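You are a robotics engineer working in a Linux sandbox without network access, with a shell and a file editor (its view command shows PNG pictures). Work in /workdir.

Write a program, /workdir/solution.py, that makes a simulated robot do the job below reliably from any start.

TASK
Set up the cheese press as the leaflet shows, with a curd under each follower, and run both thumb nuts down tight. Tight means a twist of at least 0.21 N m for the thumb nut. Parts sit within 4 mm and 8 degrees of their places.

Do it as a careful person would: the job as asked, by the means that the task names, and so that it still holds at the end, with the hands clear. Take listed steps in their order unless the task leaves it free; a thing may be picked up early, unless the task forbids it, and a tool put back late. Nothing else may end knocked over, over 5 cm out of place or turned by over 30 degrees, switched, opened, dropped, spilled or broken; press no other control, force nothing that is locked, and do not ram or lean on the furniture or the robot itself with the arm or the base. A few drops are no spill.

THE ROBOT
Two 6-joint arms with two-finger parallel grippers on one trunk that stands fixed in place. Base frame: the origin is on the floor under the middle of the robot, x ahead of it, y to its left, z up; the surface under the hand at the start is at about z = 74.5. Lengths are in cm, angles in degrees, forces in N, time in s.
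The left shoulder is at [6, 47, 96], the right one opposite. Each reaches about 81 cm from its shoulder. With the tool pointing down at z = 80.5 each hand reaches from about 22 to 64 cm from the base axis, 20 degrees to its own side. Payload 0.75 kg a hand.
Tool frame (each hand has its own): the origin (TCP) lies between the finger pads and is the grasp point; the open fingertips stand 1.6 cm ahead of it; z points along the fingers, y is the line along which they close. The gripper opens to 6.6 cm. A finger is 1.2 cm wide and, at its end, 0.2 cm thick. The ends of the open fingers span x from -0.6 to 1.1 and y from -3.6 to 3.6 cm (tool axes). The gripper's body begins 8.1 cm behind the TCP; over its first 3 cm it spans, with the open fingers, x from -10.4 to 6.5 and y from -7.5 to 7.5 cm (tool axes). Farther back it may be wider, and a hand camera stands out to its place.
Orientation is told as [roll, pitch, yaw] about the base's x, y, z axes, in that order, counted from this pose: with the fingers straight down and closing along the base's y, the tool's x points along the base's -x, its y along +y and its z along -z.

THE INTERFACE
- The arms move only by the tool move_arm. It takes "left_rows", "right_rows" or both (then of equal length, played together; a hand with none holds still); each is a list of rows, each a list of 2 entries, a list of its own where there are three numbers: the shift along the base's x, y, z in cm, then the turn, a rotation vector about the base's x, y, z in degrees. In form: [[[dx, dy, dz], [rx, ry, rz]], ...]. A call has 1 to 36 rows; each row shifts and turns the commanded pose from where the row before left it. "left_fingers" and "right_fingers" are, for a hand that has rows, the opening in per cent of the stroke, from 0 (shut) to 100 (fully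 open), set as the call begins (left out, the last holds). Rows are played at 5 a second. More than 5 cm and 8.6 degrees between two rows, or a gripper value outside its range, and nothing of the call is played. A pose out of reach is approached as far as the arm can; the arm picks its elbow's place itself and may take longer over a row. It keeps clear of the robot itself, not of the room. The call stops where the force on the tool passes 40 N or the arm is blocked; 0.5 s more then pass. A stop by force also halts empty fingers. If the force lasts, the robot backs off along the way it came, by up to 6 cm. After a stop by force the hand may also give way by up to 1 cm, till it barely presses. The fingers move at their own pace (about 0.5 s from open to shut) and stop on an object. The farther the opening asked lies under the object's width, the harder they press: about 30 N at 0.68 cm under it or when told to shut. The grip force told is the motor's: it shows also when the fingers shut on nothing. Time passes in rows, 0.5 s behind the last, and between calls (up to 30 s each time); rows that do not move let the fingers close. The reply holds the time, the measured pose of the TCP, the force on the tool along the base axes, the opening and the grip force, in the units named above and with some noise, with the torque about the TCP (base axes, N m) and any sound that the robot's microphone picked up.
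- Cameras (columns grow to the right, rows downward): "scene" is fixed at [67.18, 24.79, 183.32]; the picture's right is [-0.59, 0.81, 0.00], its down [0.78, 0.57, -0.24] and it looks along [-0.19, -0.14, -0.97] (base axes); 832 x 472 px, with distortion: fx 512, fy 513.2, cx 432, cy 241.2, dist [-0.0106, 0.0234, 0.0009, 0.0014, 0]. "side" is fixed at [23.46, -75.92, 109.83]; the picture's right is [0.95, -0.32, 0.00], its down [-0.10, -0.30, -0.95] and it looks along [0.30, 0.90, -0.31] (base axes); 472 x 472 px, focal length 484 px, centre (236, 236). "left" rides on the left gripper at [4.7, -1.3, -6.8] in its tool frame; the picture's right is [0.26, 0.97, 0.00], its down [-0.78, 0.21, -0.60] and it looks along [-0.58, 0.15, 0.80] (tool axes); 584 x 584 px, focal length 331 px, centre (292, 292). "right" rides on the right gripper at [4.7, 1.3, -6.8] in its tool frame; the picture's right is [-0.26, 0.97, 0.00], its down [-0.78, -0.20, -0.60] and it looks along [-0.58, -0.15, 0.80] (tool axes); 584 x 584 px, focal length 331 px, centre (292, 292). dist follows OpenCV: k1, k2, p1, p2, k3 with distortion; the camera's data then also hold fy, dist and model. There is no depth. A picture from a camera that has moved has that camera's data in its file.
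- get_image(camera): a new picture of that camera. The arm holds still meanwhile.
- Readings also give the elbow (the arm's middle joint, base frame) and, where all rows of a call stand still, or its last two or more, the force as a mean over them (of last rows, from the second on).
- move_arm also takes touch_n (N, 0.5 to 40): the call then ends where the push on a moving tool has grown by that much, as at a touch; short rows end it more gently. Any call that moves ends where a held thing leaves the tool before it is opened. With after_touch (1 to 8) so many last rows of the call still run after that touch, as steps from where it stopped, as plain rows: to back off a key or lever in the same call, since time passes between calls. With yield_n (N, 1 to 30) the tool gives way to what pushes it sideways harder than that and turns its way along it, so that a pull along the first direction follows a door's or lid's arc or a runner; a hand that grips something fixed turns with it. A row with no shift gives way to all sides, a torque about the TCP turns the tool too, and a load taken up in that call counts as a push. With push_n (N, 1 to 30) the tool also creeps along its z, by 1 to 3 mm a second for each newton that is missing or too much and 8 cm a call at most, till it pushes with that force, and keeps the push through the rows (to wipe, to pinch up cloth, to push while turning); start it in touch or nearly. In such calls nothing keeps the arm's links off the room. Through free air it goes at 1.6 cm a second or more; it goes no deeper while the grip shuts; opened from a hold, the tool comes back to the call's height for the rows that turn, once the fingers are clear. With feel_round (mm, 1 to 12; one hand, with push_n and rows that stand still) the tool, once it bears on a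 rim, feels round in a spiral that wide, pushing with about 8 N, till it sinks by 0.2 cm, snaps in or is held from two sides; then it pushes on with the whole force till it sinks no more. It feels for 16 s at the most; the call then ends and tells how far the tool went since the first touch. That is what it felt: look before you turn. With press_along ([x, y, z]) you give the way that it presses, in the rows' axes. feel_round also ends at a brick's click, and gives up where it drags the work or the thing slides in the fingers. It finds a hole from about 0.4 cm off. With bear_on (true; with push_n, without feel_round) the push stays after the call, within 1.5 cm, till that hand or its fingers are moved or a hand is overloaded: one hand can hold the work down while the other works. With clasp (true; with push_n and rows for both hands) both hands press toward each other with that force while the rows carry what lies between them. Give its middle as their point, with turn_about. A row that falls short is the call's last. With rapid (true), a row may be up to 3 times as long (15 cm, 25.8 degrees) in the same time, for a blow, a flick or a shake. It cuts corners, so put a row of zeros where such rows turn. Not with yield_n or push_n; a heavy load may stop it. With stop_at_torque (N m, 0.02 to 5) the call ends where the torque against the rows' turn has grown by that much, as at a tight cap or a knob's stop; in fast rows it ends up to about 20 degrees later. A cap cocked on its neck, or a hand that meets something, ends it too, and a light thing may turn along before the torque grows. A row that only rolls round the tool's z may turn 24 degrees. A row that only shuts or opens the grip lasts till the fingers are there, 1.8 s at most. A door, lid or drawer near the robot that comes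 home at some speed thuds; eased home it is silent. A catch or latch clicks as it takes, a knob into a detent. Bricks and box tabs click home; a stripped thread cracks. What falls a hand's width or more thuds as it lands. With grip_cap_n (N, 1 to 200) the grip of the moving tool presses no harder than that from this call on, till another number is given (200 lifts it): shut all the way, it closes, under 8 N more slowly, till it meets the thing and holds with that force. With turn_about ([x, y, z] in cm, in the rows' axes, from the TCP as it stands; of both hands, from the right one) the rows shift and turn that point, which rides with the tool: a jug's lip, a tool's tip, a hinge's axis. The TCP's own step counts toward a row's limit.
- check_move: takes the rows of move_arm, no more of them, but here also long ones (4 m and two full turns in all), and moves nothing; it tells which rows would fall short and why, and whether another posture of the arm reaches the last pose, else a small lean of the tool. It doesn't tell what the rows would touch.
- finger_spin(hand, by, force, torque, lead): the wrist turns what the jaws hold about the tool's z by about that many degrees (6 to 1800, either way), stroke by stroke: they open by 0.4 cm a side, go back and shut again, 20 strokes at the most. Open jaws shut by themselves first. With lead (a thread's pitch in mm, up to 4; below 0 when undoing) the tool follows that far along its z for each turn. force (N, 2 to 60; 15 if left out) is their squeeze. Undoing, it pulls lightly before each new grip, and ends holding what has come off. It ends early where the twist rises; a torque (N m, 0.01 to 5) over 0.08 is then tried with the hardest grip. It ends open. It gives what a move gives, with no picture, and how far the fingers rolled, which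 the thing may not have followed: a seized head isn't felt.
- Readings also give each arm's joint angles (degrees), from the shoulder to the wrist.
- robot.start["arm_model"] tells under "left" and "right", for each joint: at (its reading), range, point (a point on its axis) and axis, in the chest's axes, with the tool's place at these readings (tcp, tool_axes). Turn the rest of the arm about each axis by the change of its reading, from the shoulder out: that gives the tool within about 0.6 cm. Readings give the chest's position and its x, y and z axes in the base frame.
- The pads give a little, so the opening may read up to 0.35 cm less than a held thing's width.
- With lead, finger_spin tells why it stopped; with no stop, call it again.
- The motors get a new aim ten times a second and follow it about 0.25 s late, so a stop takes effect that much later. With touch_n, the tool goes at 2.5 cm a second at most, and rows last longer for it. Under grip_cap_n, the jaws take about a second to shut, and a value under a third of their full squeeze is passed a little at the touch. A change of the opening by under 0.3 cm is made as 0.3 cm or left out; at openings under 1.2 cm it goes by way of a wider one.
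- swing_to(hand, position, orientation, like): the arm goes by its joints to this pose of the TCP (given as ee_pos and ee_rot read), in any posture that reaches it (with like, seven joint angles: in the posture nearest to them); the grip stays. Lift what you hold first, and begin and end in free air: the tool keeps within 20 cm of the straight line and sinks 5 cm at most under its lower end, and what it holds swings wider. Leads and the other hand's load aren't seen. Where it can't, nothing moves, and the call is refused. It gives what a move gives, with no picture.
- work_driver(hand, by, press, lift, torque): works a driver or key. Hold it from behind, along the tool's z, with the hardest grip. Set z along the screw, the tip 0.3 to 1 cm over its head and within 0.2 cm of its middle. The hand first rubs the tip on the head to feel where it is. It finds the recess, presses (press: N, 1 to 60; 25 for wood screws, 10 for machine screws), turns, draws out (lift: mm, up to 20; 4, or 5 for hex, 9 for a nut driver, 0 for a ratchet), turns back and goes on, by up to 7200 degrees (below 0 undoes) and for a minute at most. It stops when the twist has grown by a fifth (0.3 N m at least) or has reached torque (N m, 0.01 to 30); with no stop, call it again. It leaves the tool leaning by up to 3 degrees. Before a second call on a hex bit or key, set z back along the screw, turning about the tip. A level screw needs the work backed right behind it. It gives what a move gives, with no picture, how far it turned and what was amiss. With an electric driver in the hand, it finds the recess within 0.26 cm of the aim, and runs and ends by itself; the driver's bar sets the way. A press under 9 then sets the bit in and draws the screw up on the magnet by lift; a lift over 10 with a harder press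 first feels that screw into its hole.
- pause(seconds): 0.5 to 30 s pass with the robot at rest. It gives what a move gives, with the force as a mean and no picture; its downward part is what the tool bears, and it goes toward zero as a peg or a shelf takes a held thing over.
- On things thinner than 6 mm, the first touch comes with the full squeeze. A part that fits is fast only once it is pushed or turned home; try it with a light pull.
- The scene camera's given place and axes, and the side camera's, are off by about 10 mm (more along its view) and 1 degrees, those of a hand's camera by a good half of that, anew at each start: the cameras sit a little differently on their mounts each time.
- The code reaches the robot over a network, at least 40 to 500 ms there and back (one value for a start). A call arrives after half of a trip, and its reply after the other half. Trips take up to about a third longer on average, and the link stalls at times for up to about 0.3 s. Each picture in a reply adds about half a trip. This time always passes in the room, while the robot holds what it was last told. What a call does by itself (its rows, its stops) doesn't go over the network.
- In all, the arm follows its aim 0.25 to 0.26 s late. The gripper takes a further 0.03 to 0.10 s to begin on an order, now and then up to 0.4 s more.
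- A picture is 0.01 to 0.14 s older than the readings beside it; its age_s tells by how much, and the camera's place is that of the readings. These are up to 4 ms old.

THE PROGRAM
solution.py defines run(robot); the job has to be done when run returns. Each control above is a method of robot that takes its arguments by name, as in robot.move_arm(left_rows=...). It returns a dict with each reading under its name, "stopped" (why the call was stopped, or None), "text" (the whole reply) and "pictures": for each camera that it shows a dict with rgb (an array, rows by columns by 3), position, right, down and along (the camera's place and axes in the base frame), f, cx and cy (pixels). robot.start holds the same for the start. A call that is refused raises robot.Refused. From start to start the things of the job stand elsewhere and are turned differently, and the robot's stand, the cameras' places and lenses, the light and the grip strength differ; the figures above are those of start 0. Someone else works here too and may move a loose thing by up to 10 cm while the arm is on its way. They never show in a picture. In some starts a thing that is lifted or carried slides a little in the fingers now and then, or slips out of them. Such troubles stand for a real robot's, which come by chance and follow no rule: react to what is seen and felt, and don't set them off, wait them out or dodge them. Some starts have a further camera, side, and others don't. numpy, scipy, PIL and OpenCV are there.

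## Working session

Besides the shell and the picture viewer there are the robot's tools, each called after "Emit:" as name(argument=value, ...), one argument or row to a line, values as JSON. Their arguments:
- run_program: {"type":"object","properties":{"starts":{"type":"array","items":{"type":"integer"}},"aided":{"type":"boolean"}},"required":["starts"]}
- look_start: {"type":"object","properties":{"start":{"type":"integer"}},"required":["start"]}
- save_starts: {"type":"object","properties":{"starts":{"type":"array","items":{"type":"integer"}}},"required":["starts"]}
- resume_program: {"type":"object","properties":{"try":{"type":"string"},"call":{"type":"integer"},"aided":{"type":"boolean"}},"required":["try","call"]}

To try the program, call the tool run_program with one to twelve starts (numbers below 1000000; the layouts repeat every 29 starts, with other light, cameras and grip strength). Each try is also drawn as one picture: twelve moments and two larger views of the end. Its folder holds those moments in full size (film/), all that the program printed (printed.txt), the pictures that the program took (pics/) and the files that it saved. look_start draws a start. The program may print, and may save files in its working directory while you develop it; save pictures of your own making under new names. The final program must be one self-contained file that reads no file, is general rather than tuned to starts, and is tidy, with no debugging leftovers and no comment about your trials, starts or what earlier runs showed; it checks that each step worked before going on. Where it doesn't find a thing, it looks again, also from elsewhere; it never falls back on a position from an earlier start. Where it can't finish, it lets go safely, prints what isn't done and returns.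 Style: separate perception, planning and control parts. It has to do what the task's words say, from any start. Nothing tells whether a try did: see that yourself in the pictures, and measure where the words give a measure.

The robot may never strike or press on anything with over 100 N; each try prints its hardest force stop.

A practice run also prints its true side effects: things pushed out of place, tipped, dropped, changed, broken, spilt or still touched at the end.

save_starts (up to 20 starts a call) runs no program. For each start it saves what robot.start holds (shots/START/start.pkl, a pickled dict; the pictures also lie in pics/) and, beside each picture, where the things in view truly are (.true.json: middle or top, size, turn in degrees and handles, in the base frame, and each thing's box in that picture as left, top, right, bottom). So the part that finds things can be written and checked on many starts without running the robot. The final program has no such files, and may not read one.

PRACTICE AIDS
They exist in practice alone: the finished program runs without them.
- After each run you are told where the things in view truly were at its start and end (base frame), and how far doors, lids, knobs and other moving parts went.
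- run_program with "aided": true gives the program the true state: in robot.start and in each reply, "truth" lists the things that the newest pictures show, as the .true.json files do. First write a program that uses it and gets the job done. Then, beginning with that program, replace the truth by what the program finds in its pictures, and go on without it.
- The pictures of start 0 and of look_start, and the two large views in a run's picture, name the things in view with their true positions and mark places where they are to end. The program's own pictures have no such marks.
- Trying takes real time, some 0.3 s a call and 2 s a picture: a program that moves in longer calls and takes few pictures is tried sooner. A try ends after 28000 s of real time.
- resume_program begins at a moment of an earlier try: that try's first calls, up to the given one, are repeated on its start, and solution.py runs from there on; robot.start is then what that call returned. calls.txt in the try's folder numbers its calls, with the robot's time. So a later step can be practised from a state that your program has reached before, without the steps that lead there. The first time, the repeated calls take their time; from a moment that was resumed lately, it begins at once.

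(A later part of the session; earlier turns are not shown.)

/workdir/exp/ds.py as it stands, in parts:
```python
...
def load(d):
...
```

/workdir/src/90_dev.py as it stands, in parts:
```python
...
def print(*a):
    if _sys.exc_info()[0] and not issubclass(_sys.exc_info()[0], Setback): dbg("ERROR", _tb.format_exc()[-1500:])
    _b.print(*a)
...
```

Emit:
run_program(
  starts=[116,117,118,119,120,121,122,123,124,127,144,147],
  aided=true,
)

```text
start 116: the program ran to its end; ended at 1143 s after 559 calls; force stops 0; side effects: none; picture: runs/053_start116/film.png
truly, at the start (base frame, cm): cheese press base middle [44.9, 11.2, 83.3], turned 101.0 degrees; whey pan middle [66.7, 45.7, 76.3], turned 103.0 degrees; cheese mold middle [47.8, 52.1, 78.5], turned -107.0 degrees; cheese curd middle [54.2, -10.2, 77.5], turned -85.0 degrees; follower middle [36.8, -17.6, 77.3], turned 173.0 degrees; cheese mold middle [60.1, 28.6, 78.5], turned -52.0 degrees; cheese curd middle [55.0, -19.2, 77.5], turned -85.0 degrees; follower middle [41.3, -8.2, 77.7], turned -61.0 degrees; press bar middle [63.2, -17.9, 77.1], turned -85.0 degrees; press spring middle [48.5, 31.5, 77.0], turned 86.0 degrees; press spring middle [42.7, 27.6, 77.0], turned -178.0 degrees; thumb nut middle [57.5, -26.4, 76.3], turned 131.0 degrees; thumb nut middle [41.6, -28.9, 76.3], turned 155.0 degrees; second cheese press parts board middle [52.9, -18.9, 75.4], turned -85.0 degrees; first cheese press parts board middle [53.5, 39.0, 75.6], turned -90.0 degrees
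truly, at the end (base frame, cm): cheese press base middle [29.2, 0.4, 83.3], turned 90.0 degrees; whey pan middle [29.1, 0.3, 77.8], turned -90.0 degrees; cheese mold middle [29.2, 4.1, 80.4], turned 58.0 degrees; cheese curd middle [29.2, 4.1, 79.8], turned -78.0 degrees; follower middle [29.2, 4.1, 84.0], turned 137.0 degrees; cheese mold middle [29.1, -3.4, 80.4], turned -116.0 degrees; cheese curd middle [29.1, -3.6, 79.8], turned -70.0 degrees; follower middle [29.2, -3.3, 84.0], turned 95.0 degrees; press bar middle [29.2, 0.5, 87.1], turned -90.0 degrees; press spring middle [29.1, -9.3, 89.4], turned -51.0 degrees; press spring middle [29.2, 10.1, 89.4], turned 130.0 degrees; thumb nut middle [29.3, 10.1, 91.7], turned 150.0 degrees; thumb nut middle [29.1, -9.3, 91.7], turned -120.0 degrees; first cheese press parts board middle [53.5, 39.0, 75.6], turned -90.0 degrees; second cheese press parts board middle [52.9, -18.9, 75.4], turned -85.0 degrees
The press is set up; the nuts bore 0.42 and 0.32 N m.

start 117: the program ran to its end; ended at 1237 s after 613 calls; force stops 0; side effects: none; picture: runs/053_start117/film.png
truly, at the start (base frame, cm): cheese press base middle [45.1, 4.8, 83.3], turned -76.0 degrees; whey pan middle [64.5, 42.9, 76.3], turned 1.0 degrees; cheese mold middle [51.2, 49.0, 78.2], turned 93.0 degrees; cheese curd middle [55.2, -16.7, 77.5], turned -93.0 degrees; follower middle [38.3, -14.8, 77.5], turned 165.0 degrees; cheese mold middle [48.7, 37.6, 78.5], turned -109.0 degrees; cheese curd middle [54.8, -25.7, 77.5], turned -93.0 degrees; follower middle [47.6, -19.5, 77.7], turned -83.0 degrees; press bar middle [63.2, -25.6, 77.1], turned -93.0 degrees; press spring middle [47.7, 20.6, 77.0], turned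 -150.0 degrees; press spring middle [35.7, 23.1, 76.0], turned 160.0 degrees; thumb nut middle [54.4, -32.6, 76.3], turned -146.0 degrees; thumb nut middle [37.5, -27.9, 75.7], turned -91.0 degrees; second cheese press parts board middle [52.9, -25.2, 75.4], turned -93.0 degrees; first cheese press parts board middle [53.5, 34.0, 75.6], turned -90.0 degrees
truly, at the end (base frame, cm): cheese press base middle [28.9, 2.1, 83.3], turned -86.0 degrees; whey pan middle [28.8, 2.1, 77.8], turned -86.0 degrees; cheese mold middle [29.2, -1.6, 80.4], turned -70.0 degrees; cheese curd middle [28.6, 5.9, 79.8], turned -7.0 degrees; follower middle [28.6, 5.7, 84.0], turned 39.0 degrees; cheese mold middle [28.5, 5.7, 80.4], turned 82.0 degrees; cheese curd middle [29.2, -1.5, 79.8], turned -69.0 degrees; follower middle [29.1, -1.7, 84.0], turned -115.0 degrees; press bar middle [29.0, 2.1, 87.1], turned -85.0 degrees; press spring middle [29.7, -7.6, 89.4], turned 86.0 degrees; press spring middle [28.1, 11.7, 89.4], turned 100.0 degrees; thumb nut middle [29.7, -7.6, 91.7], turned -70.0 degrees; thumb nut middle [28.2, 11.7, 91.7], turned -159.0 degrees; first cheese press parts board middle [53.5, 34.0, 75.6], turned -90.0 degrees; second cheese press parts board middle [52.9, -25.2, 75.4], turned -93.0 degrees
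Setback: the mold is not where it was
The press is set up; the nuts bore 0.33 and 0.32 N m.

start 118: the program ran to its end; ended at 2050 s after 824 calls; force stops 0; side effects: none; picture: runs/053_start118/film.png
truly, at the start (base frame, cm): cheese press base middle [52.4, 2.4, 83.3], turned -172.0 degrees; whey pan middle [60.0, 40.4, 76.3], turned -95.0 degrees; cheese mold middle [49.4, 49.5, 78.1], turned -158.0 degrees; cheese curd middle [62.5, -12.5, 77.5], turned 129.0 degrees; follower middle [43.5, -12.0, 77.7], turned 63.0 degrees; cheese mold middle [50.0, 32.5, 78.5], turned -90.0 degrees; cheese curd middle [55.5, -24.5, 77.5], turned -90.0 degrees; follower middle [47.0, -24.0, 77.7], turned 154.0 degrees; press bar middle [66.0, -32.8, 76.8], turned 99.0 degrees; press spring middle [54.9, 24.8, 77.0], turned 129.0 degrees; press spring middle [35.0, 23.0, 76.0], turned 135.0 degrees; thumb nut middle [51.0, -38.3, 75.8], turned -179.0 degrees; thumb nut middle [44.5, -38.6, 75.5], turned 23.0 degrees; second cheese press parts board middle [53.5, -24.0, 75.4], turned -90.0 degrees; first cheese press parts board middle [53.5, 34.0, 75.6], turned -90.0 degrees
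truly, at the end (base frame, cm): cheese press base middle [32.2, 0.2, 83.3], turned -107.0 degrees; whey pan middle [32.1, 0.3, 77.8], turned -107.0 degrees; cheese mold middle [33.2, 3.8, 80.4], turned 141.0 degrees; cheese curd middle [33.2, 3.9, 79.8], turned 127.0 degrees; follower middle [33.1, 3.8, 84.0], turned 95.0 degrees; cheese mold middle [30.9, -3.3, 80.4], turned 180.0 degrees; cheese curd middle [30.8, -3.5, 79.8], turned -89.0 degrees; follower middle [30.9, -3.3, 84.0], turned 158.0 degrees; press bar middle [32.2, 0.3, 91.0], turned 73.0 degrees; press spring middle [54.9, 24.8, 77.0], turned 129.0 degrees; press spring middle [35.0, 23.0, 76.0], turned 135.0 degrees; thumb nut middle [51.0, -38.4, 75.8], turned -179.0 degrees; thumb nut middle [44.5, -38.6, 75.5], turned 23.0 degrees; first cheese press parts board middle [53.5, 34.0, 75.6], turned -90.0 degrees; second cheese press parts board middle [53.5, -24.0, 75.4], turned -90.0 degrees
Setback: the bar is not where it was
Setback: a bar is not to be seen
Setback: a bar is not to be seen
Setback: a bar is not to be seen
Setback: a bar is not to be seen
Not done: a bar is not in its place; a spring is not in its place; a spring is not in its place; a thumb nut is not in its place; a thumb nut is not in its place; the thumb nuts are not both known to be tight

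start 119: the program ran to its end; ended at 1137 s after 560 calls; force stops 0; side effects: none; picture: runs/053_start119/film.png
truly, at the start (base frame, cm): cheese press base middle [55.6, 4.9, 83.3], turned 72.0 degrees; whey pan middle [64.2, 38.6, 76.3], turned -168.0 degrees; cheese mold middle [50.3, 40.3, 78.5], turned 89.0 degrees; cheese curd middle [53.5, -16.4, 77.5], turned 115.0 degrees; follower middle [43.1, -16.6, 77.7], turned -90.0 degrees; cheese mold middle [57.2, 25.8, 78.5], turned -46.0 degrees; cheese curd middle [55.0, -31.2, 77.5], turned 97.0 degrees; follower middle [35.4, -12.0, 76.7], turned -124.0 degrees; press bar middle [63.8, -24.0, 77.1], turned -90.0 degrees; press spring middle [54.9, 48.6, 76.0], turned 52.0 degrees; press spring middle [40.2, 26.7, 77.0], turned 8.0 degrees; thumb nut middle [55.0, -38.4, 75.8], turned 70.0 degrees; thumb nut middle [40.4, -31.2, 76.3], turned 145.0 degrees; second cheese press parts board middle [53.5, -24.0, 75.4], turned -90.0 degrees; first cheese press parts board middle [53.5, 34.0, 75.6], turned -90.0 degrees
truly, at the end (base frame, cm): cheese press base middle [30.2, 4.6, 83.3], turned 90.0 degrees; whey pan middle [30.2, 4.6, 77.8], turned 91.0 degrees; cheese mold middle [30.1, 8.3, 80.4], turned -106.0 degrees; cheese curd middle [30.1, 0.7, 79.8], turned 123.0 degrees; follower middle [30.1, 8.2, 84.0], turned -155.0 degrees; cheese mold middle [30.2, 0.9, 80.4], turned -30.0 degrees; cheese curd middle [29.9, 8.3, 79.8], turned 33.0 degrees; follower middle [30.3, 0.9, 84.0], turned -175.0 degrees; press bar middle [30.3, 4.6, 87.1], turned -90.0 degrees; press spring middle [30.3, -5.1, 89.4], turned -122.0 degrees; press spring middle [30.2, 14.2, 89.4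], turned -128.0 degrees; thumb nut middle [30.2, 14.3, 91.7], turned -118.0 degrees; thumb nut middle [30.2, -5.1, 91.7], turned -165.0 degrees; first cheese press parts board middle [53.5, 34.0, 75.6], turned -90.0 degrees; second cheese press parts board middle [53.5, -24.0, 75.4], turned -90.0 degrees
The press is set up; the nuts bore 0.35 and 0.38 N m.

start 120: the program ran to its end; ended at 1318 s after 649 calls; force stops 0; side effects: none; picture: runs/053_start120/film.png
truly, at the start (base frame, cm): cheese press base middle [51.2, 5.6, 83.3], turned -21.0 degrees; whey pan middle [68.3, 37.4, 76.2], turned 104.0 degrees; cheese mold middle [48.3, 45.7, 78.5], turned 121.0 degrees; cheese curd middle [52.8, -11.3, 77.5], turned 120.0 degrees; follower middle [44.4, -24.3, 77.7], turned 178.0 degrees; cheese mold middle [50.0, 29.5, 78.5], turned 176.0 degrees; cheese curd middle [52.8, -23.2, 77.5], turned -137.0 degrees; follower middle [34.8, -11.8, 76.7], turned -22.0 degrees; press bar middle [65.9, -34.7, 76.5], turned 101.0 degrees; press spring middle [52.5, 20.9, 77.0], turned 12.0 degrees; press spring middle [36.8, 26.3, 75.4], turned 95.0 degrees; thumb nut middle [53.5, -34.1, 76.3], turned 93.0 degrees; thumb nut middle [43.3, -34.8, 76.3], turned 94.0 degrees; second cheese press parts board middle [52.6, -23.0, 75.4], turned -89.0 degrees; first cheese press parts board middle [53.5, 34.0, 75.6], turned -90.0 degrees
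truly, at the end (base frame, cm): cheese press base middle [29.2, 4.8, 83.3], turned 94.0 degrees; whey pan middle [29.2, 4.9, 77.8], turned -86.0 degrees; cheese mold middle [28.8, 8.5, 80.4], turned -50.0 degrees; cheese curd middle [29.3, 1.1, 79.8], turned 50.0 degrees; follower middle [28.9, 8.5, 84.0], turned 132.0 degrees; cheese mold middle [29.5, 1.2, 80.4], turned 166.0 degrees; cheese curd middle [28.9, 8.7, 79.8], turned -1.0 degrees; follower middle [29.5, 1.3, 84.0], turned -175.0 degrees; press bar middle [29.3, 4.9, 87.1], turned 94.0 degrees; press spring middle [28.6, 14.4, 89.4], turned 50.0 degrees; press spring middle [30.1, -4.9, 89.4], turned -62.0 degrees; thumb nut middle [28.5, 14.5, 91.7], turned 108.0 degrees; thumb nut middle [30.0, -4.9, 91.7], turned 111.0 degrees; first cheese press parts board middle [53.5, 34.0, 75.6], turned -90.0 degrees; second cheese press parts board middle [52.6, -23.0, 75.4], turned -89.0 degrees
The press is set up; the nuts bore 0.35 and 0.34 N m.

start 121: the program ran to its end; ended at 1221 s after 599 calls; force stops 0; side effects: none; picture: runs/053_start121/film.png
truly, at the start (base frame, cm): cheese press base middle [49.2, 6.4, 83.3], turned 87.0 degrees; whey pan middle [65.3, 37.9, 76.3], turned 172.0 degrees; cheese mold middle [55.0, 49.7, 78.2], turned 80.0 degrees; cheese curd middle [48.8, -13.8, 77.5], turned -49.0 degrees; follower middle [37.7, -17.2, 77.5], turned -25.0 degrees; cheese mold middle [50.8, 34.0, 78.5], turned -28.0 degrees; cheese curd middle [53.9, -26.0, 77.5], turned 165.0 degrees; follower middle [45.0, -24.6, 77.7], turned -88.0 degrees; press bar middle [64.6, -25.5, 77.1], turned 88.0 degrees; press spring middle [65.3, 23.6, 77.0], turned 138.0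 degrees; press spring middle [44.9, 22.1, 77.0], turned -9.0 degrees; thumb nut middle [55.6, -36.4, 76.3], turned -31.0 degrees; thumb nut middle [38.0, -30.2, 75.7], turned -94.0 degrees; second cheese press parts board middle [53.0, -23.9, 75.4], turned -88.0 degrees
truly, at the end (base frame, cm): cheese press base middle [29.2, 1.1, 83.3], turned 88.0 degrees; whey pan middle [29.1, 1.0, 77.8], turned 88.0 degrees; cheese mold middle [28.9, -2.7, 80.4], turned -84.0 degrees; cheese curd middle [28.9, -2.8, 79.8], turned -47.0 degrees; follower middle [29.3, 4.7, 84.0], turned -58.0 degrees; cheese mold middle [29.2, 4.7, 80.4], turned 99.0 degrees; cheese curd middle [29.1, 4.5, 79.8], turned -80.0 degrees; follower middle [28.9, -2.7, 84.0], turned -94.0 degrees; press bar middle [29.2, 1.1, 87.1], turned 88.0 degrees; press spring middle [29.5, 10.7, 89.4], turned 4.0 degrees; press spring middle [28.9, -8.6, 89.4], turned 50.0 degrees; thumb nut middle [28.9, -8.6, 91.7], turned 13.0 degrees; thumb nut middle [29.5, 10.8, 91.7], turned 151.0 degrees; first cheese press parts board middle [52.6, 34.7, 75.6], turned -93.0 degrees; second cheese press parts board middle [53.0, -23.9, 75.4], turned -88.0 degrees
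Setback: the mold is not where it was
The press is set up; the nuts bore 0.33 and 0.33 N m.

start 122: the program ran to its end; ended at 1333 s after 612 calls; force stops 0; side effects: none; picture: runs/053_start122/film.png
truly, at the start (base frame, cm): cheese press base middle [51.0, -4.7, 83.3], turned -15.0 degrees; whey pan middle [61.3, 24.5, 76.3], turned -88.0 degrees; cheese mold middle [47.4, 32.0, 78.5], turned 67.0 degrees; cheese curd middle [50.1, -47.1, 77.5], turned -159.0 degrees; follower middle [44.7, -32.5, 77.7], turned 90.0 degrees; cheese mold middle [50.4, 22.6, 78.5], turned -88.0 degrees; cheese curd middle [53.9, -34.2, 77.5], turned -110.0 degrees; follower middle [37.1, -28.1, 77.3], turned -4.0 degrees; press bar middle [63.1, -31.4, 77.1], turned 93.0 degrees; press spring middle [63.1, 35.4, 77.0], turned 57.0 degrees; press spring middle [43.3, 17.7, 77.0], turned -89.0 degrees; thumb nut middle [57.4, -41.8, 76.3], turned 21.0 degrees; thumb nut middle [37.5, -38.7, 75.3], turned -119.0 degrees; first cheese press parts board middle [53.8, 24.3, 75.6], turned -88.0 degrees; second cheese press parts board middle [53.5, -34.0, 75.4], turned -90.0 degrees
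truly, at the end (base frame, cm): cheese press base middle [30.9, 0.0, 83.3], turned -98.0 degrees; whey pan middle [30.8, 0.0, 77.8], turned 82.0 degrees; cheese mold middle [30.3, -3.6, 80.4], turned 56.0 degrees; cheese curd middle [31.4, 3.8, 79.8], turned -126.0 degrees; follower middle [30.4, -3.7, 84.0], turned 96.0 degrees; cheese mold middle [31.4, 3.6, 80.4], turned 112.0 degrees; cheese curd middle [30.2, -3.8, 79.8], turned -98.0 degrees; follower middle [31.4, 3.7, 84.0], turned -44.0 degrees; press bar middle [31.0, 0.1, 87.1], turned 82.0 degrees; press spring middle [32.3, 9.5, 89.4], turned 25.0 degrees; press spring middle [29.5, -9.6, 89.4], turned -30.0 degrees; thumb nut middle [32.3, 9.6, 91.7], turned 144.0 degrees; thumb nut middle [29.5, -9.6, 91.7], turned -38.0 degrees; second cheese press parts board middle [53.5, -34.0, 75.4], turned -90.0 degrees; first cheese press parts board middle [53.8, 24.3, 75.6], turned -88.0 degrees
The press is set up; the nuts bore 0.34 and 0.32 N m.

start 123: the program ran to its end; ended at 1429 s after 674 calls; force stops 0; side effects: none; picture: runs/053_start123/film.png
truly, at the start (base frame, cm): cheese press base middle [53.1, -5.0, 83.3], turned 38.0 degrees; whey pan middle [66.5, 18.8, 76.3], turned -83.0 degrees; cheese mold middle [57.9, 39.4, 78.1], turned -2.0 degrees; cheese curd middle [60.2, -24.1, 77.5], turned 12.0 degrees; follower middle [39.6, -23.4, 76.7], turned 99.0 degrees; cheese mold middle [54.2, 26.2, 78.5], turned -103.0 degrees; cheese curd middle [61.8, -33.9, 77.5], turned -145.0 degrees; follower middle [46.6, -33.8, 77.7], turned 133.0 degrees; press bar middle [68.8, -34.0, 77.1], turned -90.0 degrees; press spring middle [64.4, 34.8, 77.0], turned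 109.0 degrees; press spring middle [50.3, 14.5, 77.0], turned 173.0 degrees; thumb nut middle [54.9, -48.4, 75.8], turned 109.0 degrees; thumb nut middle [51.5, -43.0, 76.3], turned -90.0 degrees; first cheese press parts board middle [56.9, 24.2, 75.6], turned -89.0 degrees; second cheese press parts board middle [58.5, -34.0, 75.4], turned -90.0 degrees
truly, at the end (base frame, cm): cheese press base middle [31.2, -2.2, 83.3], turned 75.0 degrees; whey pan middle [31.1, -2.2, 77.8], turned 75.0 degrees; cheese mold middle [32.2, 1.4, 80.4], turned -60.0 degrees; cheese curd middle [32.2, 1.2, 79.8], turned -24.0 degrees; follower middle [30.3, -5.7, 84.0], turned 86.0 degrees; cheese mold middle [30.3, -5.8, 80.4], turned -92.0 degrees; cheese curd middle [30.2, -5.6, 79.8], turned -130.0 degrees; follower middle [32.3, 1.4, 84.0], turned -80.0 degrees; press bar middle [31.2, -2.2, 87.1], turned -105.0 degrees; press spring middle [33.7, 7.2, 89.4], turned 8.0 degrees; press spring middle [28.6, -11.6, 89.4], turned 35.0 degrees; thumb nut middle [33.7, 7.1, 91.7], turned -134.0 degrees; thumb nut middle [28.7, -11.6, 91.7], turned 1.0 degrees; second cheese press parts board middle [58.5, -34.0, 75.4], turned -90.0 degrees; first cheese press parts board middle [56.9, 24.2, 75.6], turned -89.0 degrees
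Setback: the base is not where it was
The press is set up; the nuts bore 0.32 and 0.36 N m.

start 124: the program ran to its end; ended at 1200 s after 618 calls; force stops 0; side effects: none; picture: runs/053_start124/film.png
truly, at the start (base frame, cm): cheese press base middle [51.5, 10.8, 83.3], turned 176.0 degrees; whey pan middle [65.4, 40.1, 76.3], turned -11.0 degrees; cheese mold middle [49.5, 42.3, 78.5], turned -91.0 degrees; cheese curd middle [54.4, -14.3, 77.5], turned -175.0 degrees; follower middle [37.2, -15.5, 77.3], turned -137.0 degrees; cheese mold middle [62.7, 25.0, 78.5], turned -104.0 degrees; cheese curd middle [54.9, -23.3, 77.5], turned 125.0 degrees; follower middle [45.3, -23.9, 77.7], turned -92.0 degrees; press bar middle [63.6, -24.1, 77.1], turned -92.0 degrees; press spring middle [47.5, 21.0, 77.0], turned -172.0 degrees; press spring middle [41.3, 27.4, 77.0], turned 78.0 degrees; thumb nut middle [52.2, -38.0, 75.8], turned 142.0 degrees; thumb nut middle [37.8, -32.5, 75.7], turned 118.0 degrees; second cheese press parts board middle [53.3, -23.7, 75.4], turned -92.0 degrees; first cheese press parts board middle [52.9, 33.7, 75.6], turned -91.0 degrees
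truly, at the end (base frame, cm): cheese press base middle [29.2, 1.5, 83.3], turned -94.0 degrees; whey pan middle [29.1, 1.6, 77.8], turned 86.0 degrees; cheese mold middle [29.3, 5.2, 80.4], turned 82.0 degrees; cheese curd middle [28.7, -2.1, 79.8], turned 74.0 degrees; follower middle [29.3, 5.2, 84.0], turned 97.0 degrees; cheese mold middle [28.8, -2.2, 80.4], turned 100.0 degrees; cheese curd middle [29.5, 5.2, 79.8], turned 38.0 degrees; follower middle [28.7, -2.1, 84.0], turned 162.0 degrees; press bar middle [29.2, 1.5, 87.1], turned -94.0 degrees; press spring middle [29.9, 11.1, 89.4], turned 150.0 degrees; press spring middle [28.5, -8.2, 89.4], turned 115.0 degrees; thumb nut middle [29.9, 11.2, 91.7], turned -34.0 degrees; thumb nut middle [28.5, -8.2, 91.7], turned -170.0 degrees; first cheese press parts board middle [52.9, 33.7, 75.6], turned -91.0 degrees; second cheese press parts board middle [53.3, -23.7, 75.4], turned -92.0 degrees
The press is set up; the nuts bore 0.34 and 0.34 N m.

start 127: the program ran to its end; ended at 1227 s after 559 calls; force stops 0; side effects: none; picture: runs/053_start127/film.png
truly, at the start (base frame, cm): cheese press base middle [44.5, 4.4, 83.3], turned 125.0 degrees; whey pan middle [60.2, 31.1, 76.3], turned -179.0 degrees; cheese mold middle [59.2, 47.2, 78.5], turned -116.0 degrees; cheese curd middle [50.1, -14.6, 77.5], turned -52.0 degrees; follower middle [38.3, -14.3, 77.5], turned -134.0 degrees; cheese mold middle [49.1, 46.4, 78.5], turned -142.0 degrees; cheese curd middle [53.0, -23.4, 77.5], turned -163.0 degrees; follower middle [36.5, -25.5, 76.7], turned 3.0 degrees; press bar middle [61.8, -21.3, 77.1], turned -92.0 degrees; press spring middle [47.6, 28.8, 77.0], turned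 21.0 degrees; press spring middle [37.3, 20.7, 76.0], turned -177.0 degrees; thumb nut middle [55.6, -35.6, 76.3], turned -44.0 degrees; thumb nut middle [46.9, -36.3, 76.3], turned 98.0 degrees; first cheese press parts board middle [53.5, 34.0, 75.6], turned -90.0 degrees; second cheese press parts board middle [53.5, -24.0, 75.4], turned -90.0 degrees
truly, at the end (base frame, cm): cheese press base middle [30.2, 2.2, 83.3], turned 82.0 degrees; whey pan middle [30.1, 2.2, 77.8], turned 82.0 degrees; cheese mold middle [30.6, 5.8, 80.4], turned 48.0 degrees; cheese curd middle [29.5, -1.6, 79.8], turned -45.0 degrees; follower middle [29.7, -1.4, 84.0], turned 5.0 degrees; cheese mold middle [29.6, -1.4, 80.4], turned 88.0 degrees; cheese curd middle [30.5, 5.7, 79.8], turned -33.0 degrees; follower middle [30.6, 5.8, 84.0], turned -79.0 degrees; press bar middle [30.2, 2.2, 87.1], turned -98.0 degrees; press spring middle [28.8, -7.4, 89.4], turned -106.0 degrees; press spring middle [31.6, 11.8, 89.4], turned -4.0 degrees; thumb nut middle [31.5, 11.8, 91.7], turned 53.0 degrees; thumb nut middle [28.8, -7.4, 91.7], turned 141.0 degrees; first cheese press parts board middle [53.5, 34.0, 75.6], turned -90.0 degrees; second cheese press parts board middle [53.5, -24.0, 75.4], turned -90.0 degrees
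The press is set up; the nuts bore 0.33 and 0.32 N m.

start 144: the program ran to its end; ended at 1336 s after 650 calls; force stops 0; side effects: none; picture: runs/053_start144/film.png
truly, at the start (base frame, cm): cheese press base middle [51.5, 0.4, 83.3], turned -1.0 degrees; whey pan middle [66.3, 35.7, 76.3], turned -101.0 degrees; cheese mold middle [52.5, 40.8, 78.5], turned -92.0 degrees; cheese curd middle [52.6, -23.7, 77.5], turned 8.0 degrees; follower middle [44.2, -27.2, 77.7], turned 69.0 degrees; cheese mold middle [48.3, 26.0, 78.5], turned -161.0 degrees; cheese curd middle [50.2, -37.9, 77.5], turned -40.0 degrees; follower middle [34.9, -26.8, 76.7], turned -55.0 degrees; press bar middle [62.5, -28.1, 77.1], turned -86.0 degrees; press spring middle [60.6, 22.6, 77.0], turned -154.0 degrees; press spring middle [47.0, 16.8, 77.0], turned 36.0 degrees; thumb nut middle [58.8, -39.6, 76.3], turned -175.0 degrees; thumb nut middle [41.1, -42.8, 76.3], turned -116.0 degrees; second cheese press parts board middle [52.2, -28.8, 75.4], turned -86.0 degrees; first cheese press parts board middle [53.7, 29.6, 75.6], turned -91.0 degrees
truly, at the end (base frame, cm): cheese press base middle [32.9, 0.1, 83.3], turned -67.0 degrees; whey pan middle [32.8, 0.1, 77.8], turned 113.0 degrees; cheese mold middle [31.3, 3.6, 80.4], turned 145.0 degrees; cheese curd middle [34.2, -3.1, 79.8], turned 46.0 degrees; follower middle [31.4, 3.5, 84.0], turned -92.0 degrees; cheese mold middle [34.3, -3.2, 80.4], turned -118.0 degrees; cheese curd middle [31.4, 3.7, 79.8], turned -80.0 degrees; follower middle [34.3, -3.2, 84.0], turned -37.0 degrees; press bar middle [33.0, 0.1, 87.1], turned -68.0 degrees; press spring middle [36.6, -8.8, 89.4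], turned -140.0 degrees; press spring middle [29.1, 9.0, 89.4], turned 88.0 degrees; thumb nut middle [29.2, 9.1, 91.7], turned -7.0 degrees; thumb nut middle [36.7, -8.8, 91.7], turned -112.0 degrees; second cheese press parts board middle [52.2, -28.8, 75.4], turned -86.0 degrees; first cheese press parts board middle [53.7, 29.6, 75.6], turned -91.0 degrees
The press is set up; the nuts bore 0.34 and 0.32 N m.

start 147: the program ran to its end; ended at 1400 s after 603 calls; force stops 0; side effects: none; picture: runs/053_start147/film.png
truly, at the start (base frame, cm): cheese press base middle [52.4, 2.4, 83.3], turned -172.0 degrees; whey pan middle [60.0, 40.4, 76.3], turned -95.0 degrees; cheese mold middle [49.4, 49.5, 78.1], turned -158.0 degrees; cheese curd middle [62.5, -12.5, 77.5], turned 129.0 degrees; follower middle [43.5, -12.0, 77.7], turned 63.0 degrees; cheese mold middle [50.0, 32.5, 78.5], turned -90.0 degrees; cheese curd middle [55.5, -24.5, 77.5], turned -90.0 degrees; follower middle [47.0, -24.0, 77.7], turned 154.0 degrees; press bar middle [66.0, -32.8, 76.8], turned 99.0 degrees; press spring middle [54.9, 24.8, 77.0], turned 129.0 degrees; press spring middle [35.0, 23.0, 76.0], turned 135.0 degrees; thumb nut middle [51.0, -38.3, 75.8], turned -179.0 degrees; thumb nut middle [44.5, -38.6, 75.5], turned 23.0 degrees; second cheese press parts board middle [53.5, -24.0, 75.4], turned -90.0 degrees; first cheese press parts board middle [53.5, 34.0, 75.6], turned -90.0 degrees
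truly, at the end (base frame, cm): cheese press base middle [30.7, -1.4, 83.3], turned -103.0 degrees; whey pan middle [30.6, -1.5, 77.8], turned -103.0 degrees; cheese mold middle [31.5, 2.1, 80.4], turned 141.0 degrees; cheese curd middle [31.4, 1.9, 79.8], turned 121.0 degrees; follower middle [29.8, -5.3, 84.0], turned -12.0 degrees; cheese mold middle [29.8, -5.2, 80.4], turned -80.0 degrees; cheese curd middle [29.6, -5.1, 79.8], turned -81.0 degrees; follower middle [31.5, 2.2, 84.0], turned -88.0 degrees; press bar middle [30.7, -1.4, 87.1], turned -103.0 degrees; press spring middle [28.6, -11.0, 89.4], turned 158.0 degrees; press spring middle [32.9, 8.0, 89.4], turned 89.0 degrees; thumb nut middle [32.9, 8.0, 91.7], turned 32.0 degrees; thumb nut middle [28.5, -10.9, 91.7], turned 48.0 degrees; first cheese press parts board middle [53.5, 34.0, 75.6], turned -90.0 degrees; second cheese press parts board middle [53.5, -24.0, 75.4], turned -90.0 degrees
The press is set up; the nuts bore 0.35 and 0.35 N m.
```

```bash
cd /workdir; python exp/ends.py 053 | tail -8; grep -h CENTRE runs/053_*/dev.txt | head -30 | tr -s ' ' | paste - - ; awk '/PUT bar/{c++} c>=1{print} /SETBACK/{if(c>=1)exit}' runs/053_start118/dev.txt | cut -c1-190 | tail -45
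```

```text
053_start147 pan [-1.  -0.8] mold [-1.9 -0.2 -0.8 -0.2] curd-mold [ 0.5 -2.2 -2.2 -0.5] |curd| [2.8 3. ] |foll| [2.9 0.5]
pan mean [-0.1 -0.8] std [0.7 0.4] r pct [0.7 1.2 1.4 1.4 1.4] n 11
mold mean [-0.2 -0.5 -0.1 -0.9] std [0.8 0.6 0.7 0.6] r pct [0.4 1.  1.9 2.1 2.2] n 22
mold-pan mean [-0.1  0.4  0.  -0. ] std [0.6 0.7 0.7 0.7] r pct [0.3 0.9 1.4 1.5 1.6] n 22
curd-mold mean [-0.4 -0.9 -0.1  0.1] std [1.5 0.8 1.5 1.1] r pct [1.  2.  2.2 2.2 2.2] n 22
foll-mold mean [ 0.1  0.2 -0.   0.4] std [0.7 0.8 0.7 0.5] r pct [0.  1.  1.4 1.4 1.4] n 22
curd mean [-0.6 -1.3 -0.1 -0.7] std [1.7 0.7 1.8 1. ] r pct [1.1 2.2 3.  3.3 3.6] n 22
foll mean [-0.1 -0.3 -0.1 -0.5] std [1.2 1.  0.6 0.7] r pct [0.5 1.  2.1 2.6 2.9] n 22
 CENTRE [-0.13 -0.24] -> [0.03 0.05]	 CENTRE [-0.24 -0.22] -> [0.05 0.02]
 CENTRE [-0.22 -0.15] -> [-0.08 -0.11]	 CENTRE [-0.18 -0.2 ] -> [0.01 0.01]
 CENTRE [-0.2 -0.15] -> [-0.12 0.02]	 CENTRE [-0.19 -0.21] -> [-0.09 -0. ]
 CENTRE [-0.21 -0.22] -> [0.05 0. ]	 CENTRE [-0.2 -0.21] -> [-0.01 0. ]
 CENTRE [-0.1 -0.16] -> [0.01 0.04]	 CENTRE [-0.05 -0.2 ] -> [ 0.03 -0.01]
 CENTRE [-0.15 -0.34] -> [-0.05 -0.03]	 CENTRE [-0.29 -0.36] -> [ 0.02 -0.05]
 CENTRE [-0.26 -0.36] -> [ 0.01 -0.04]	 CENTRE [-0.14 -0.26] -> [0.02 0.02]
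 CENTRE [-0.09 0.16] -> [0.16 0.15]	 CENTRE [-0.17 -0.34] -> [ 0.11 -0.09]
 CENTRE [-0.01 -0.16] -> [ 0.06 -0.06]	 CENTRE [-0.15 -0.08] -> [-0.05 0.05]
 CENTRE [-0.18 -0.32] -> [0.01 0.01]	 CENTRE [-0.23 -0.27] -> [0.05 0.03]
 CENTRE [-0.16 -0.2 ] -> [-0. 0.04]	 CENTRE [-0.19 -0.17] -> [0.05 0.02]
 CENTRE [-0.32 -0.08] -> [-0.02 0.03]	 CENTRE [-0.17 -0.26] -> [-0.02 0.05]
[304 655s] PUT bar lean 2 roll -2 p [ 0.28 -0.05  1.91] to [32.    0.06 86.31]  cost 1.5
    fit#101 bar       n1 sup 0.66 k0/2 moved [-0.   -0.    0.01] turned [-0.1 -0.1 -0.1] tilt 0.4 at [36.27 -1.34 95.87]
    fit#102 base      n1 sup 0.69 k0/2 moved [ 0.06 -0.02 -0.01] turned [ 0.  -0.   0.6] tilt 0.3 at [32.02  0.06 83.33]
    fit#103 bar       n1 sup 0.66 k0/2 moved [ 0.    0.   -0.01] turned [ 0.  -0.1  0. ] tilt 0.3 at [32.19  0.04 95.81]
    fit#104 base      n2 sup 0.62 k0/2 moved [0.01 0.01 0.01] turned [ 0. -0. -0.] tilt 0.3 at [32.03  0.08 83.33]
    fit#105 bar       n1 sup 0.63 k0/2 moved [-0. -0. -0.] turned [ 0.1 -0.1  0. ] tilt 0.2 at [32.1   0.01 93.89]
    fit#106 base      n3 sup 0.60 k0/2 moved [-0.01  0.   -0.01] turned [ 0. -0. -0.] tilt 0.3 at [32.02  0.08 83.33]
    settle right: 10 calls, miss 0.19 -> 0.07 off [-0.03  0.06  0.  ] rot [ 0.2 -0.2  0.1]
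    play [323 693s] right rows 4 free False at [32.19  0.44 94.12] off [0.07 0.16 1.58] F [6.0, 6.6, 17.3]
    play [324 695s] right rows 4 free False at [32.1   0.38 92.37] off [-0.04  0.06  0.33] F [-8.7, -12.8, -6.8]
    fit#107 bar       n1 sup 0.64 k5/14 moved [-0.03 -0.13 -0.01] turned [-4.6  1.1 -0.1] tilt 6.2 at [31.91 -0.   91.26]
    play [326 699s] right rows 9 free False at [32.21  0.88 91.44] off [0.02 0.52 3.27] F [-6.1, -7.8, 16.0]
    play [327 702s] right rows 7 free False at [32.28  0.83 89.66] off [0.09 0.47 1.49] F [-2.7, -0.7, 7.5]
    play [328 704s] right rows 4 free False at [32.28  0.83 89.63] off [0.09 0.47 1.47] F [-2.6, -0.9, 5.8]
    fit#108 base      n1 sup 0.25 k7/14 moved [-0.    0.02  0.02] turned [-0.  -0.  -0.1] tilt 0.2 at [32.01  0.1  83.35]
    fit#109 bar       n1 sup 0.25 k-1/14 moved [0. 0. 0.] turned [0. 0. 0.] tilt 0.0 at [32.05  0.06 87.11] FAILED
[332 709s] SETBACK the bar is not where it was
```

```bash
cd /workdir; ls runs/053_start118/pics | sed -n '60,110p' | tr '\n' ' '; python - <<'E'
import pickle
start,log=pickle.load(open('runs/053_start118/log.pkl','rb'))
for i in range(318,345):
    n,k,o=log[i]
    for t in o.get('truth') or []:
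        if n=='get_image' and t['name'] in('press bar','cheese press base'): print(i+1,n,{a:t[a] for a in ('name','centre','yaw','tilt','foot_top_z')})
E
cat src/45_base.py | head -0; sed -n '/^def find_press_again/,$p' src/*.py | sed -n '1,75p'
```

```text
051_right.png 056_left.json 056_left.png 059_left.json 059_left.png 071_left.json 071_left.png 077_left.json 077_left.png 079_left.json 079_left.png 087_right.json 087_right.png 090_right.json 090_right.png 104_left.json 104_left.png 105_right.json 105_right.png 110_left.json 110_left.png 112_left.json 112_left.png 119_left.json 119_left.png 123_left.json 123_left.png 125_left.json 125_left.png 140_left.json 140_left.png 143_left.json 143_left.png 145_left.json 145_left.png 152_left.json 152_left.png 154_left.json 154_left.png 157_left.json 157_left.png 165_left.json 165_left.png 170_left.json 170_left.png 172_left.json 172_left.png 178_left.json 178_left.png 182_left.json 182_left.png 325 get_image {'name': 'cheese press base', 'centre': [32.1, 0.2, 83.3], 'yaw': -107.0, 'tilt': 0, 'foot_top_z': [74.5, 92.1]}
325 get_image {'name': 'press bar', 'centre': [32.2, 0.3, 91.1], 'yaw': 73.0, 'tilt': 7, 'foot_top_z': [88.9, 93.3]}
332 get_image {'name': 'cheese press base', 'centre': [32.2, 0.2, 83.3], 'yaw': -107.0, 'tilt': 0, 'foot_top_z': [74.5, 92.1]}
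332 get_image {'name': 'press bar', 'centre': [32.2, 0.3, 91.0], 'yaw': 73.0, 'tilt': 7, 'foot_top_z': [88.8, 93.2]}
336 get_image {'name': 'cheese press base', 'centre': [32.2, 0.2, 83.3], 'yaw': -107.0, 'tilt': 0, 'foot_top_z': [74.5, 92.1]}
336 get_image {'name': 'press bar', 'centre': [32.2, 0.3, 91.0], 'yaw': 73.0, 'tilt': 7, 'foot_top_z': [88.8, 93.2]}
337 get_image {'name': 'cheese press base', 'centre': [32.2, 0.2, 83.3], 'yaw': -107.0, 'tilt': 0, 'foot_top_z': [74.5, 92.1]}
337 get_image {'name': 'press bar', 'centre': [32.2, 0.3, 91.0], 'yaw': 73.0, 'tilt': 7, 'foot_top_z': [88.8, 93.2]}
339 get_image {'name': 'cheese press base', 'centre': [32.2, 0.2, 83.3], 'yaw': -107.0, 'tilt': 0, 'foot_top_z': [74.5, 92.1]}
339 get_image {'name': 'press bar', 'centre': [32.2, 0.3, 91.0], 'yaw': 73.0, 'tilt': 7, 'foot_top_z': [88.8, 93.2]}
340 get_image {'name': 'cheese press base', 'centre': [32.2, 0.2, 83.3], 'yaw': -107.0, 'tilt': 0, 'foot_top_z': [74.5, 92.1]}
340 get_image {'name': 'press bar', 'centre': [32.2, 0.3, 91.0], 'yaw': 73.0, 'tilt': 7, 'foot_top_z': [88.8, 93.2]}
342 get_image {'name': 'cheese press base', 'centre': [32.2, 0.2, 83.3], 'yaw': -107.0, 'tilt': 0, 'foot_top_z': [74.5, 92.1]}
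342 get_image {'name': 'press bar', 'centre': [32.2, 0.3, 91.0], 'yaw': 73.0, 'tilt': 7, 'foot_top_z': [88.8, 93.2]}
343 get_image {'name': 'cheese press base', 'centre': [32.2, 0.2, 83.3], 'yaw': -107.0, 'tilt': 0, 'foot_top_z': [74.5, 92.1]}
343 get_image {'name': 'press bar', 'centre': [32.2, 0.3, 91.0], 'yaw': 73.0, 'tilt': 7, 'foot_top_z': [88.8, 93.2]}
345 get_image {'name': 'cheese press base', 'centre': [32.2, 0.2, 83.3], 'yaw': -107.0, 'tilt': 0, 'foot_top_z': [74.5, 92.1]}
345 get_image {'name': 'press bar', 'centre': [32.2, 0.3, 91.0], 'yaw': 73.0, 'tilt': 7, 'foot_top_z': [88.8, 93.2]}
def find_press_again(scene, press, views, relief):
    """Measures the base and what is seated on it as one, wherever they are now. Tells whether they are found."""
    whole = Thing(Kind("press", 1, Assembly(press.parts()), OBLONG, flat=True), press.base.pose)
    others = scene.without(*press.parts()).things
    pose = confirm(whole, views, others, SEEN)
    for found in [] if pose else search(whole.kind, 1, views, relief, others):
        pose = BASE.nearest(found.pose, whole.pose)
    if pose:
        press.move_to(pose)
    return bool(pose)


def review(scene, press, views, relief, need):
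    """Brings the parts in the scene and in the press up to date with the views.

    What has been seated counts as seated till it is seen somewhere else.
    """
    for thing in [thing for thing in scene.without(*press.parts()).things if thing.kind in PARTS]:
        thing.pose = confirm(thing, views, scene.things, need)
        if not thing.pose:
            scene.things.remove(thing)
    for kind in scene.lacks():
        scene.things += search(kind, kind.count - len(scene.of(kind)), views, relief, scene.things)
    for seat in filter(press.shows, reversed(press.seats)):
        pose = confirm(seat.part, views, scene.things, SURE)
        for found in [] if pose else search(seat.kind, 1, views, relief, scene.things):
            pose = found.pose if found.support > PLAIN else None
        if pose and not seat.holds(pose):
            seat.part.pose, seat.part = pose, None
    for seat in itertools.takewhile(lambda seat: seat.host.part, press.vacant()):
        if seat.kind in scene.lacks() and (pose := confirm(Thing(seat.kind, seat.pose), views, scene.things, need)):
            scene.things.append(Thing(seat.kind, pose))
        seat.part = next((thing for thing in scene.of(seat.kind) if seat.holds(thing.pose)), None)


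# ======================================================================================
# PLANNING: room, grasps, routes and places
# ======================================================================================

class Setback(Exception):
    """A step has not worked; it may work when it is tried again."""


class Surprise(Setback):
    """A take has not gone by its plan, but the thing is in view, so the plan can be made anew at once."""


class Scene:
    """The table and the things that stand on it."""

    def __init__(self, table, things):
        self.table, self.things = table, things

    def of(self, kind):
        return [thing for thing in self.things if thing.kind is kind]

    def without(self, *things):
        return Scene(self.table, [thing for thing in self.things if thing not in things])

    def lacks(self):
        """The kinds of part of which some have not been found."""
        return [kind for kind in KINDS if kind is not LEAFLET and len(self.of(kind)) < kind.count]

    def inset(self, points):
        """How far points lie inside the table's edge."""
        return -(points[..., :2] @ self.table.equations[:, :2].T + self.table.equations[:, 2]).max(-1)

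    def clearance(self, points, reach=3.0, floor=TABLE_Z):
        """How far points are from the table and from all things, up to reach."""
        flat = points.reshape(-1, 3)
        room, low, high = np.minimum(flat[:, 2] - floor, reach), flat.min(0), flat.max(0)
        for thing in self.things:
            skin = thing.pose(thing.shape.skin)
            first, last = skin.min(0) - reach, skin.max(0) + reach
            if np.all(first < high) and np.all(last > low):
```

```bash
cd /workdir; python - <<'E'
from PIL import Image
import glob
fs=sorted(glob.glob('runs/053_start118/pics/3[0-3]*.png'))
print(fs)
pick=[f for f in fs if int(f.split('/')[-1][:3]) in (311,312,313,325,332)][-3:]
im=Image.new('RGB',(584*len(pick),584))
for i,f in enumerate(pick): im.paste(Image.open(f),(584*i,0))
im.save('v/a.png'); print(pick)
E
for r in 033 035 036 041 047 051 053; do for d in runs/${r}_*; do awk -v d=$d '/PUT bar/{on=($0!~/RELAY/); s=""; n=0} on&&/play.*rows 4 free False/{n++; match($0,/off \[[^]]*\]/); o=substr($0,RSTART+5,RLENGTH-6); split(o,a," "); s=s" "a[3]} on&&/fit#.* bar /{match($0,/tilt [0-9.]*/); t=substr($0,RSTART+5,RLENGTH-5); if(n>0)s=s" (t"t")"} on&&/settle/{s=s" S"} on&&/PUT off|SETBACK/{print substr(d,6),s; on=0}' $d/dev.txt; done; done | awk '{printf "%s | ", $0; if(NR%2==0)print ""}' | cut -c1-200
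```

```text
['runs/053_start118/pics/302_right.png', 'runs/053_start118/pics/304_right.png', 'runs/053_start118/pics/306_right.png', 'runs/053_start118/pics/328_right.png', 'runs/053_start118/pics/332_right.png', 'runs/053_start118/pics/334_right.png']
['runs/053_start118/pics/332_right.png']
033_start0  S -0.11 (t0.7) | 033_start15  S 1.62 2.1 (t4.6) (t0.2) (t0.1) S 0.74 (t0.2) | 
033_start16  S 1.56 2.03 (t0.2) (t0.3) (t0.2) S 0.26 (t0.3) | 033_start2  S 0.39 (t0.2) | 
033_start22  S 0.26 (t0.5) | 033_start23  S 1.66 0.15 (t1.2) (t0.8) | 
033_start26  S 1.53 0.86 (t2.4) (t0.5) | 033_start5  S -0.07 (t0.4) | 
033_start8  S 0.12 (t0.5) | 033_start9  S -0.18 (t0.4) | 
035_start30  S -0.03 (t0.6) | 035_start32  S 0.11 (t0.3) | 
035_start33  S 0.2 (t0.5) | 035_start46  S 1.46 1.94 (t0.1) (t0.5) (t0.1) S -0.26 (t0.5) | 
035_start47  S 1.63 2.12 (t0.2) (t0.5) (t0.4) S 1.61 2.09 (t1.1) (t0.8) (t0.2) S 1.61 2.11 (t0.8) (t2.5) (t0.7) S -0.24 (t0.5) | 035_start48  S 1.65 2.11 (t0.5) (t0.0) (t0.2) S 1.6 2.1 (t0.6) (t0.1) (
035_start49  S -0.2 (t0.6) | 035_start50  S 0.13 (t0.5) | 
035_start53  S 0.28 (t0.5) | 035_start54  S 0.27 (t0.7) | 
035_start56  S 0.11 (t0.5) | 035_start57  S 0.06 (t0.6) | 
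041_start105  S 0.19 (t0.2) | 041_start106  S 0.19 (t0.4) | 
041_start107  S 0.16 (t0.3) | 041_start108  S 0.22 (t0.6) | 
041_start109  S -0.14 (t0.4) | 041_start110  S 0.22 (t0.7) | 
041_start111  S 0.06 (t0.1) | 041_start112  S 0.45 (t0.4) | 
041_start113  S -0.31 (t0.7) | 041_start114  S 0.03 (t0.5) | 
041_start115  S 0.23 (t0.1) | 041_start142  S 1.56 2.04 (t0.5) (t0.1) (t0.2) S 0.44 (t0.1) | 
047_start116  S 0.21 (t0.4) | 047_start117  S 0.03 (t0.6) | 
047_start118  S 0.46 (t0.6) | 047_start119  S -0. (t0.5) | 
047_start120  S 0.23 (t0.3) | 047_start121  S 0.2 (t0.6) | 
047_start122  S 0.25 (t0.6) | 047_start123  S -0.2 (t0.4) | 
047_start124  S -0.03 (t0.9) | 047_start125  S 0.07 (t0.5) | 
047_start127  S 1.56 2.05 (t0.5) (t0.4) (t0.4) S 0.07 (t0.3) | 047_start128  S 0.22 (t0.7) | 
051_start171  S -0.06 (t0.5) | 053_start116  S 0.16 (t0.7) | 
053_start117  S 0.16 (t0.6) | 053_start118  S 1.58 0.33 (t6.2) 1.47 (t0.0) | 
053_start119  S -0.03 (t0.9) | 053_start120  S 0.14 (t0.3) | 
053_start121  S -0.12 (t0.7) | 053_start122  S 0.12 (t0.7) | 
053_start123  S 0.09 (t0.6) | 053_start124  S 0.1 (t0.6) | 
053_start127  S -0.05 (t0.4) | 053_start144  S 0.2 (t0.5) | 
053_start147  S 0.26 (t0.5) | awk: fatal: cannot open file `runs/036_start104/dev.txt' for reading: No such file or directory
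awk: fatal: cannot open file `runs/036_start64/dev.txt' for reading: No such file or directory
awk: fatal: cannot open file `runs/036_start65/dev.txt' for reading: No such file or directory
awk: fatal: cannot open file `runs/036_start68/dev.txt' for reading: No such file or directory
awk: fatal: cannot open file `runs/036_start69/dev.txt' for reading: No such file or directory
awk: fatal: cannot open file `runs/036_start71/dev.txt' for reading: No such file or directory
awk: fatal: cannot open file `runs/036_start72/dev.txt' for reading: No such file or directory
awk: fatal: cannot open file `runs/036_start77/dev.txt' for reading: No such file or directory
awk: fatal: cannot open file `runs/036_start84/dev.txt' for reading: No such file or directory
awk: fatal: cannot open file `runs/036_start85/dev.txt' for reading: No such file or directory
awk: fatal: cannot open file `runs/036_start87/dev.txt' for reading: No such file or directory
awk: fatal: cannot open file `runs/036_start89/dev.txt' for reading: No such file or directory
```

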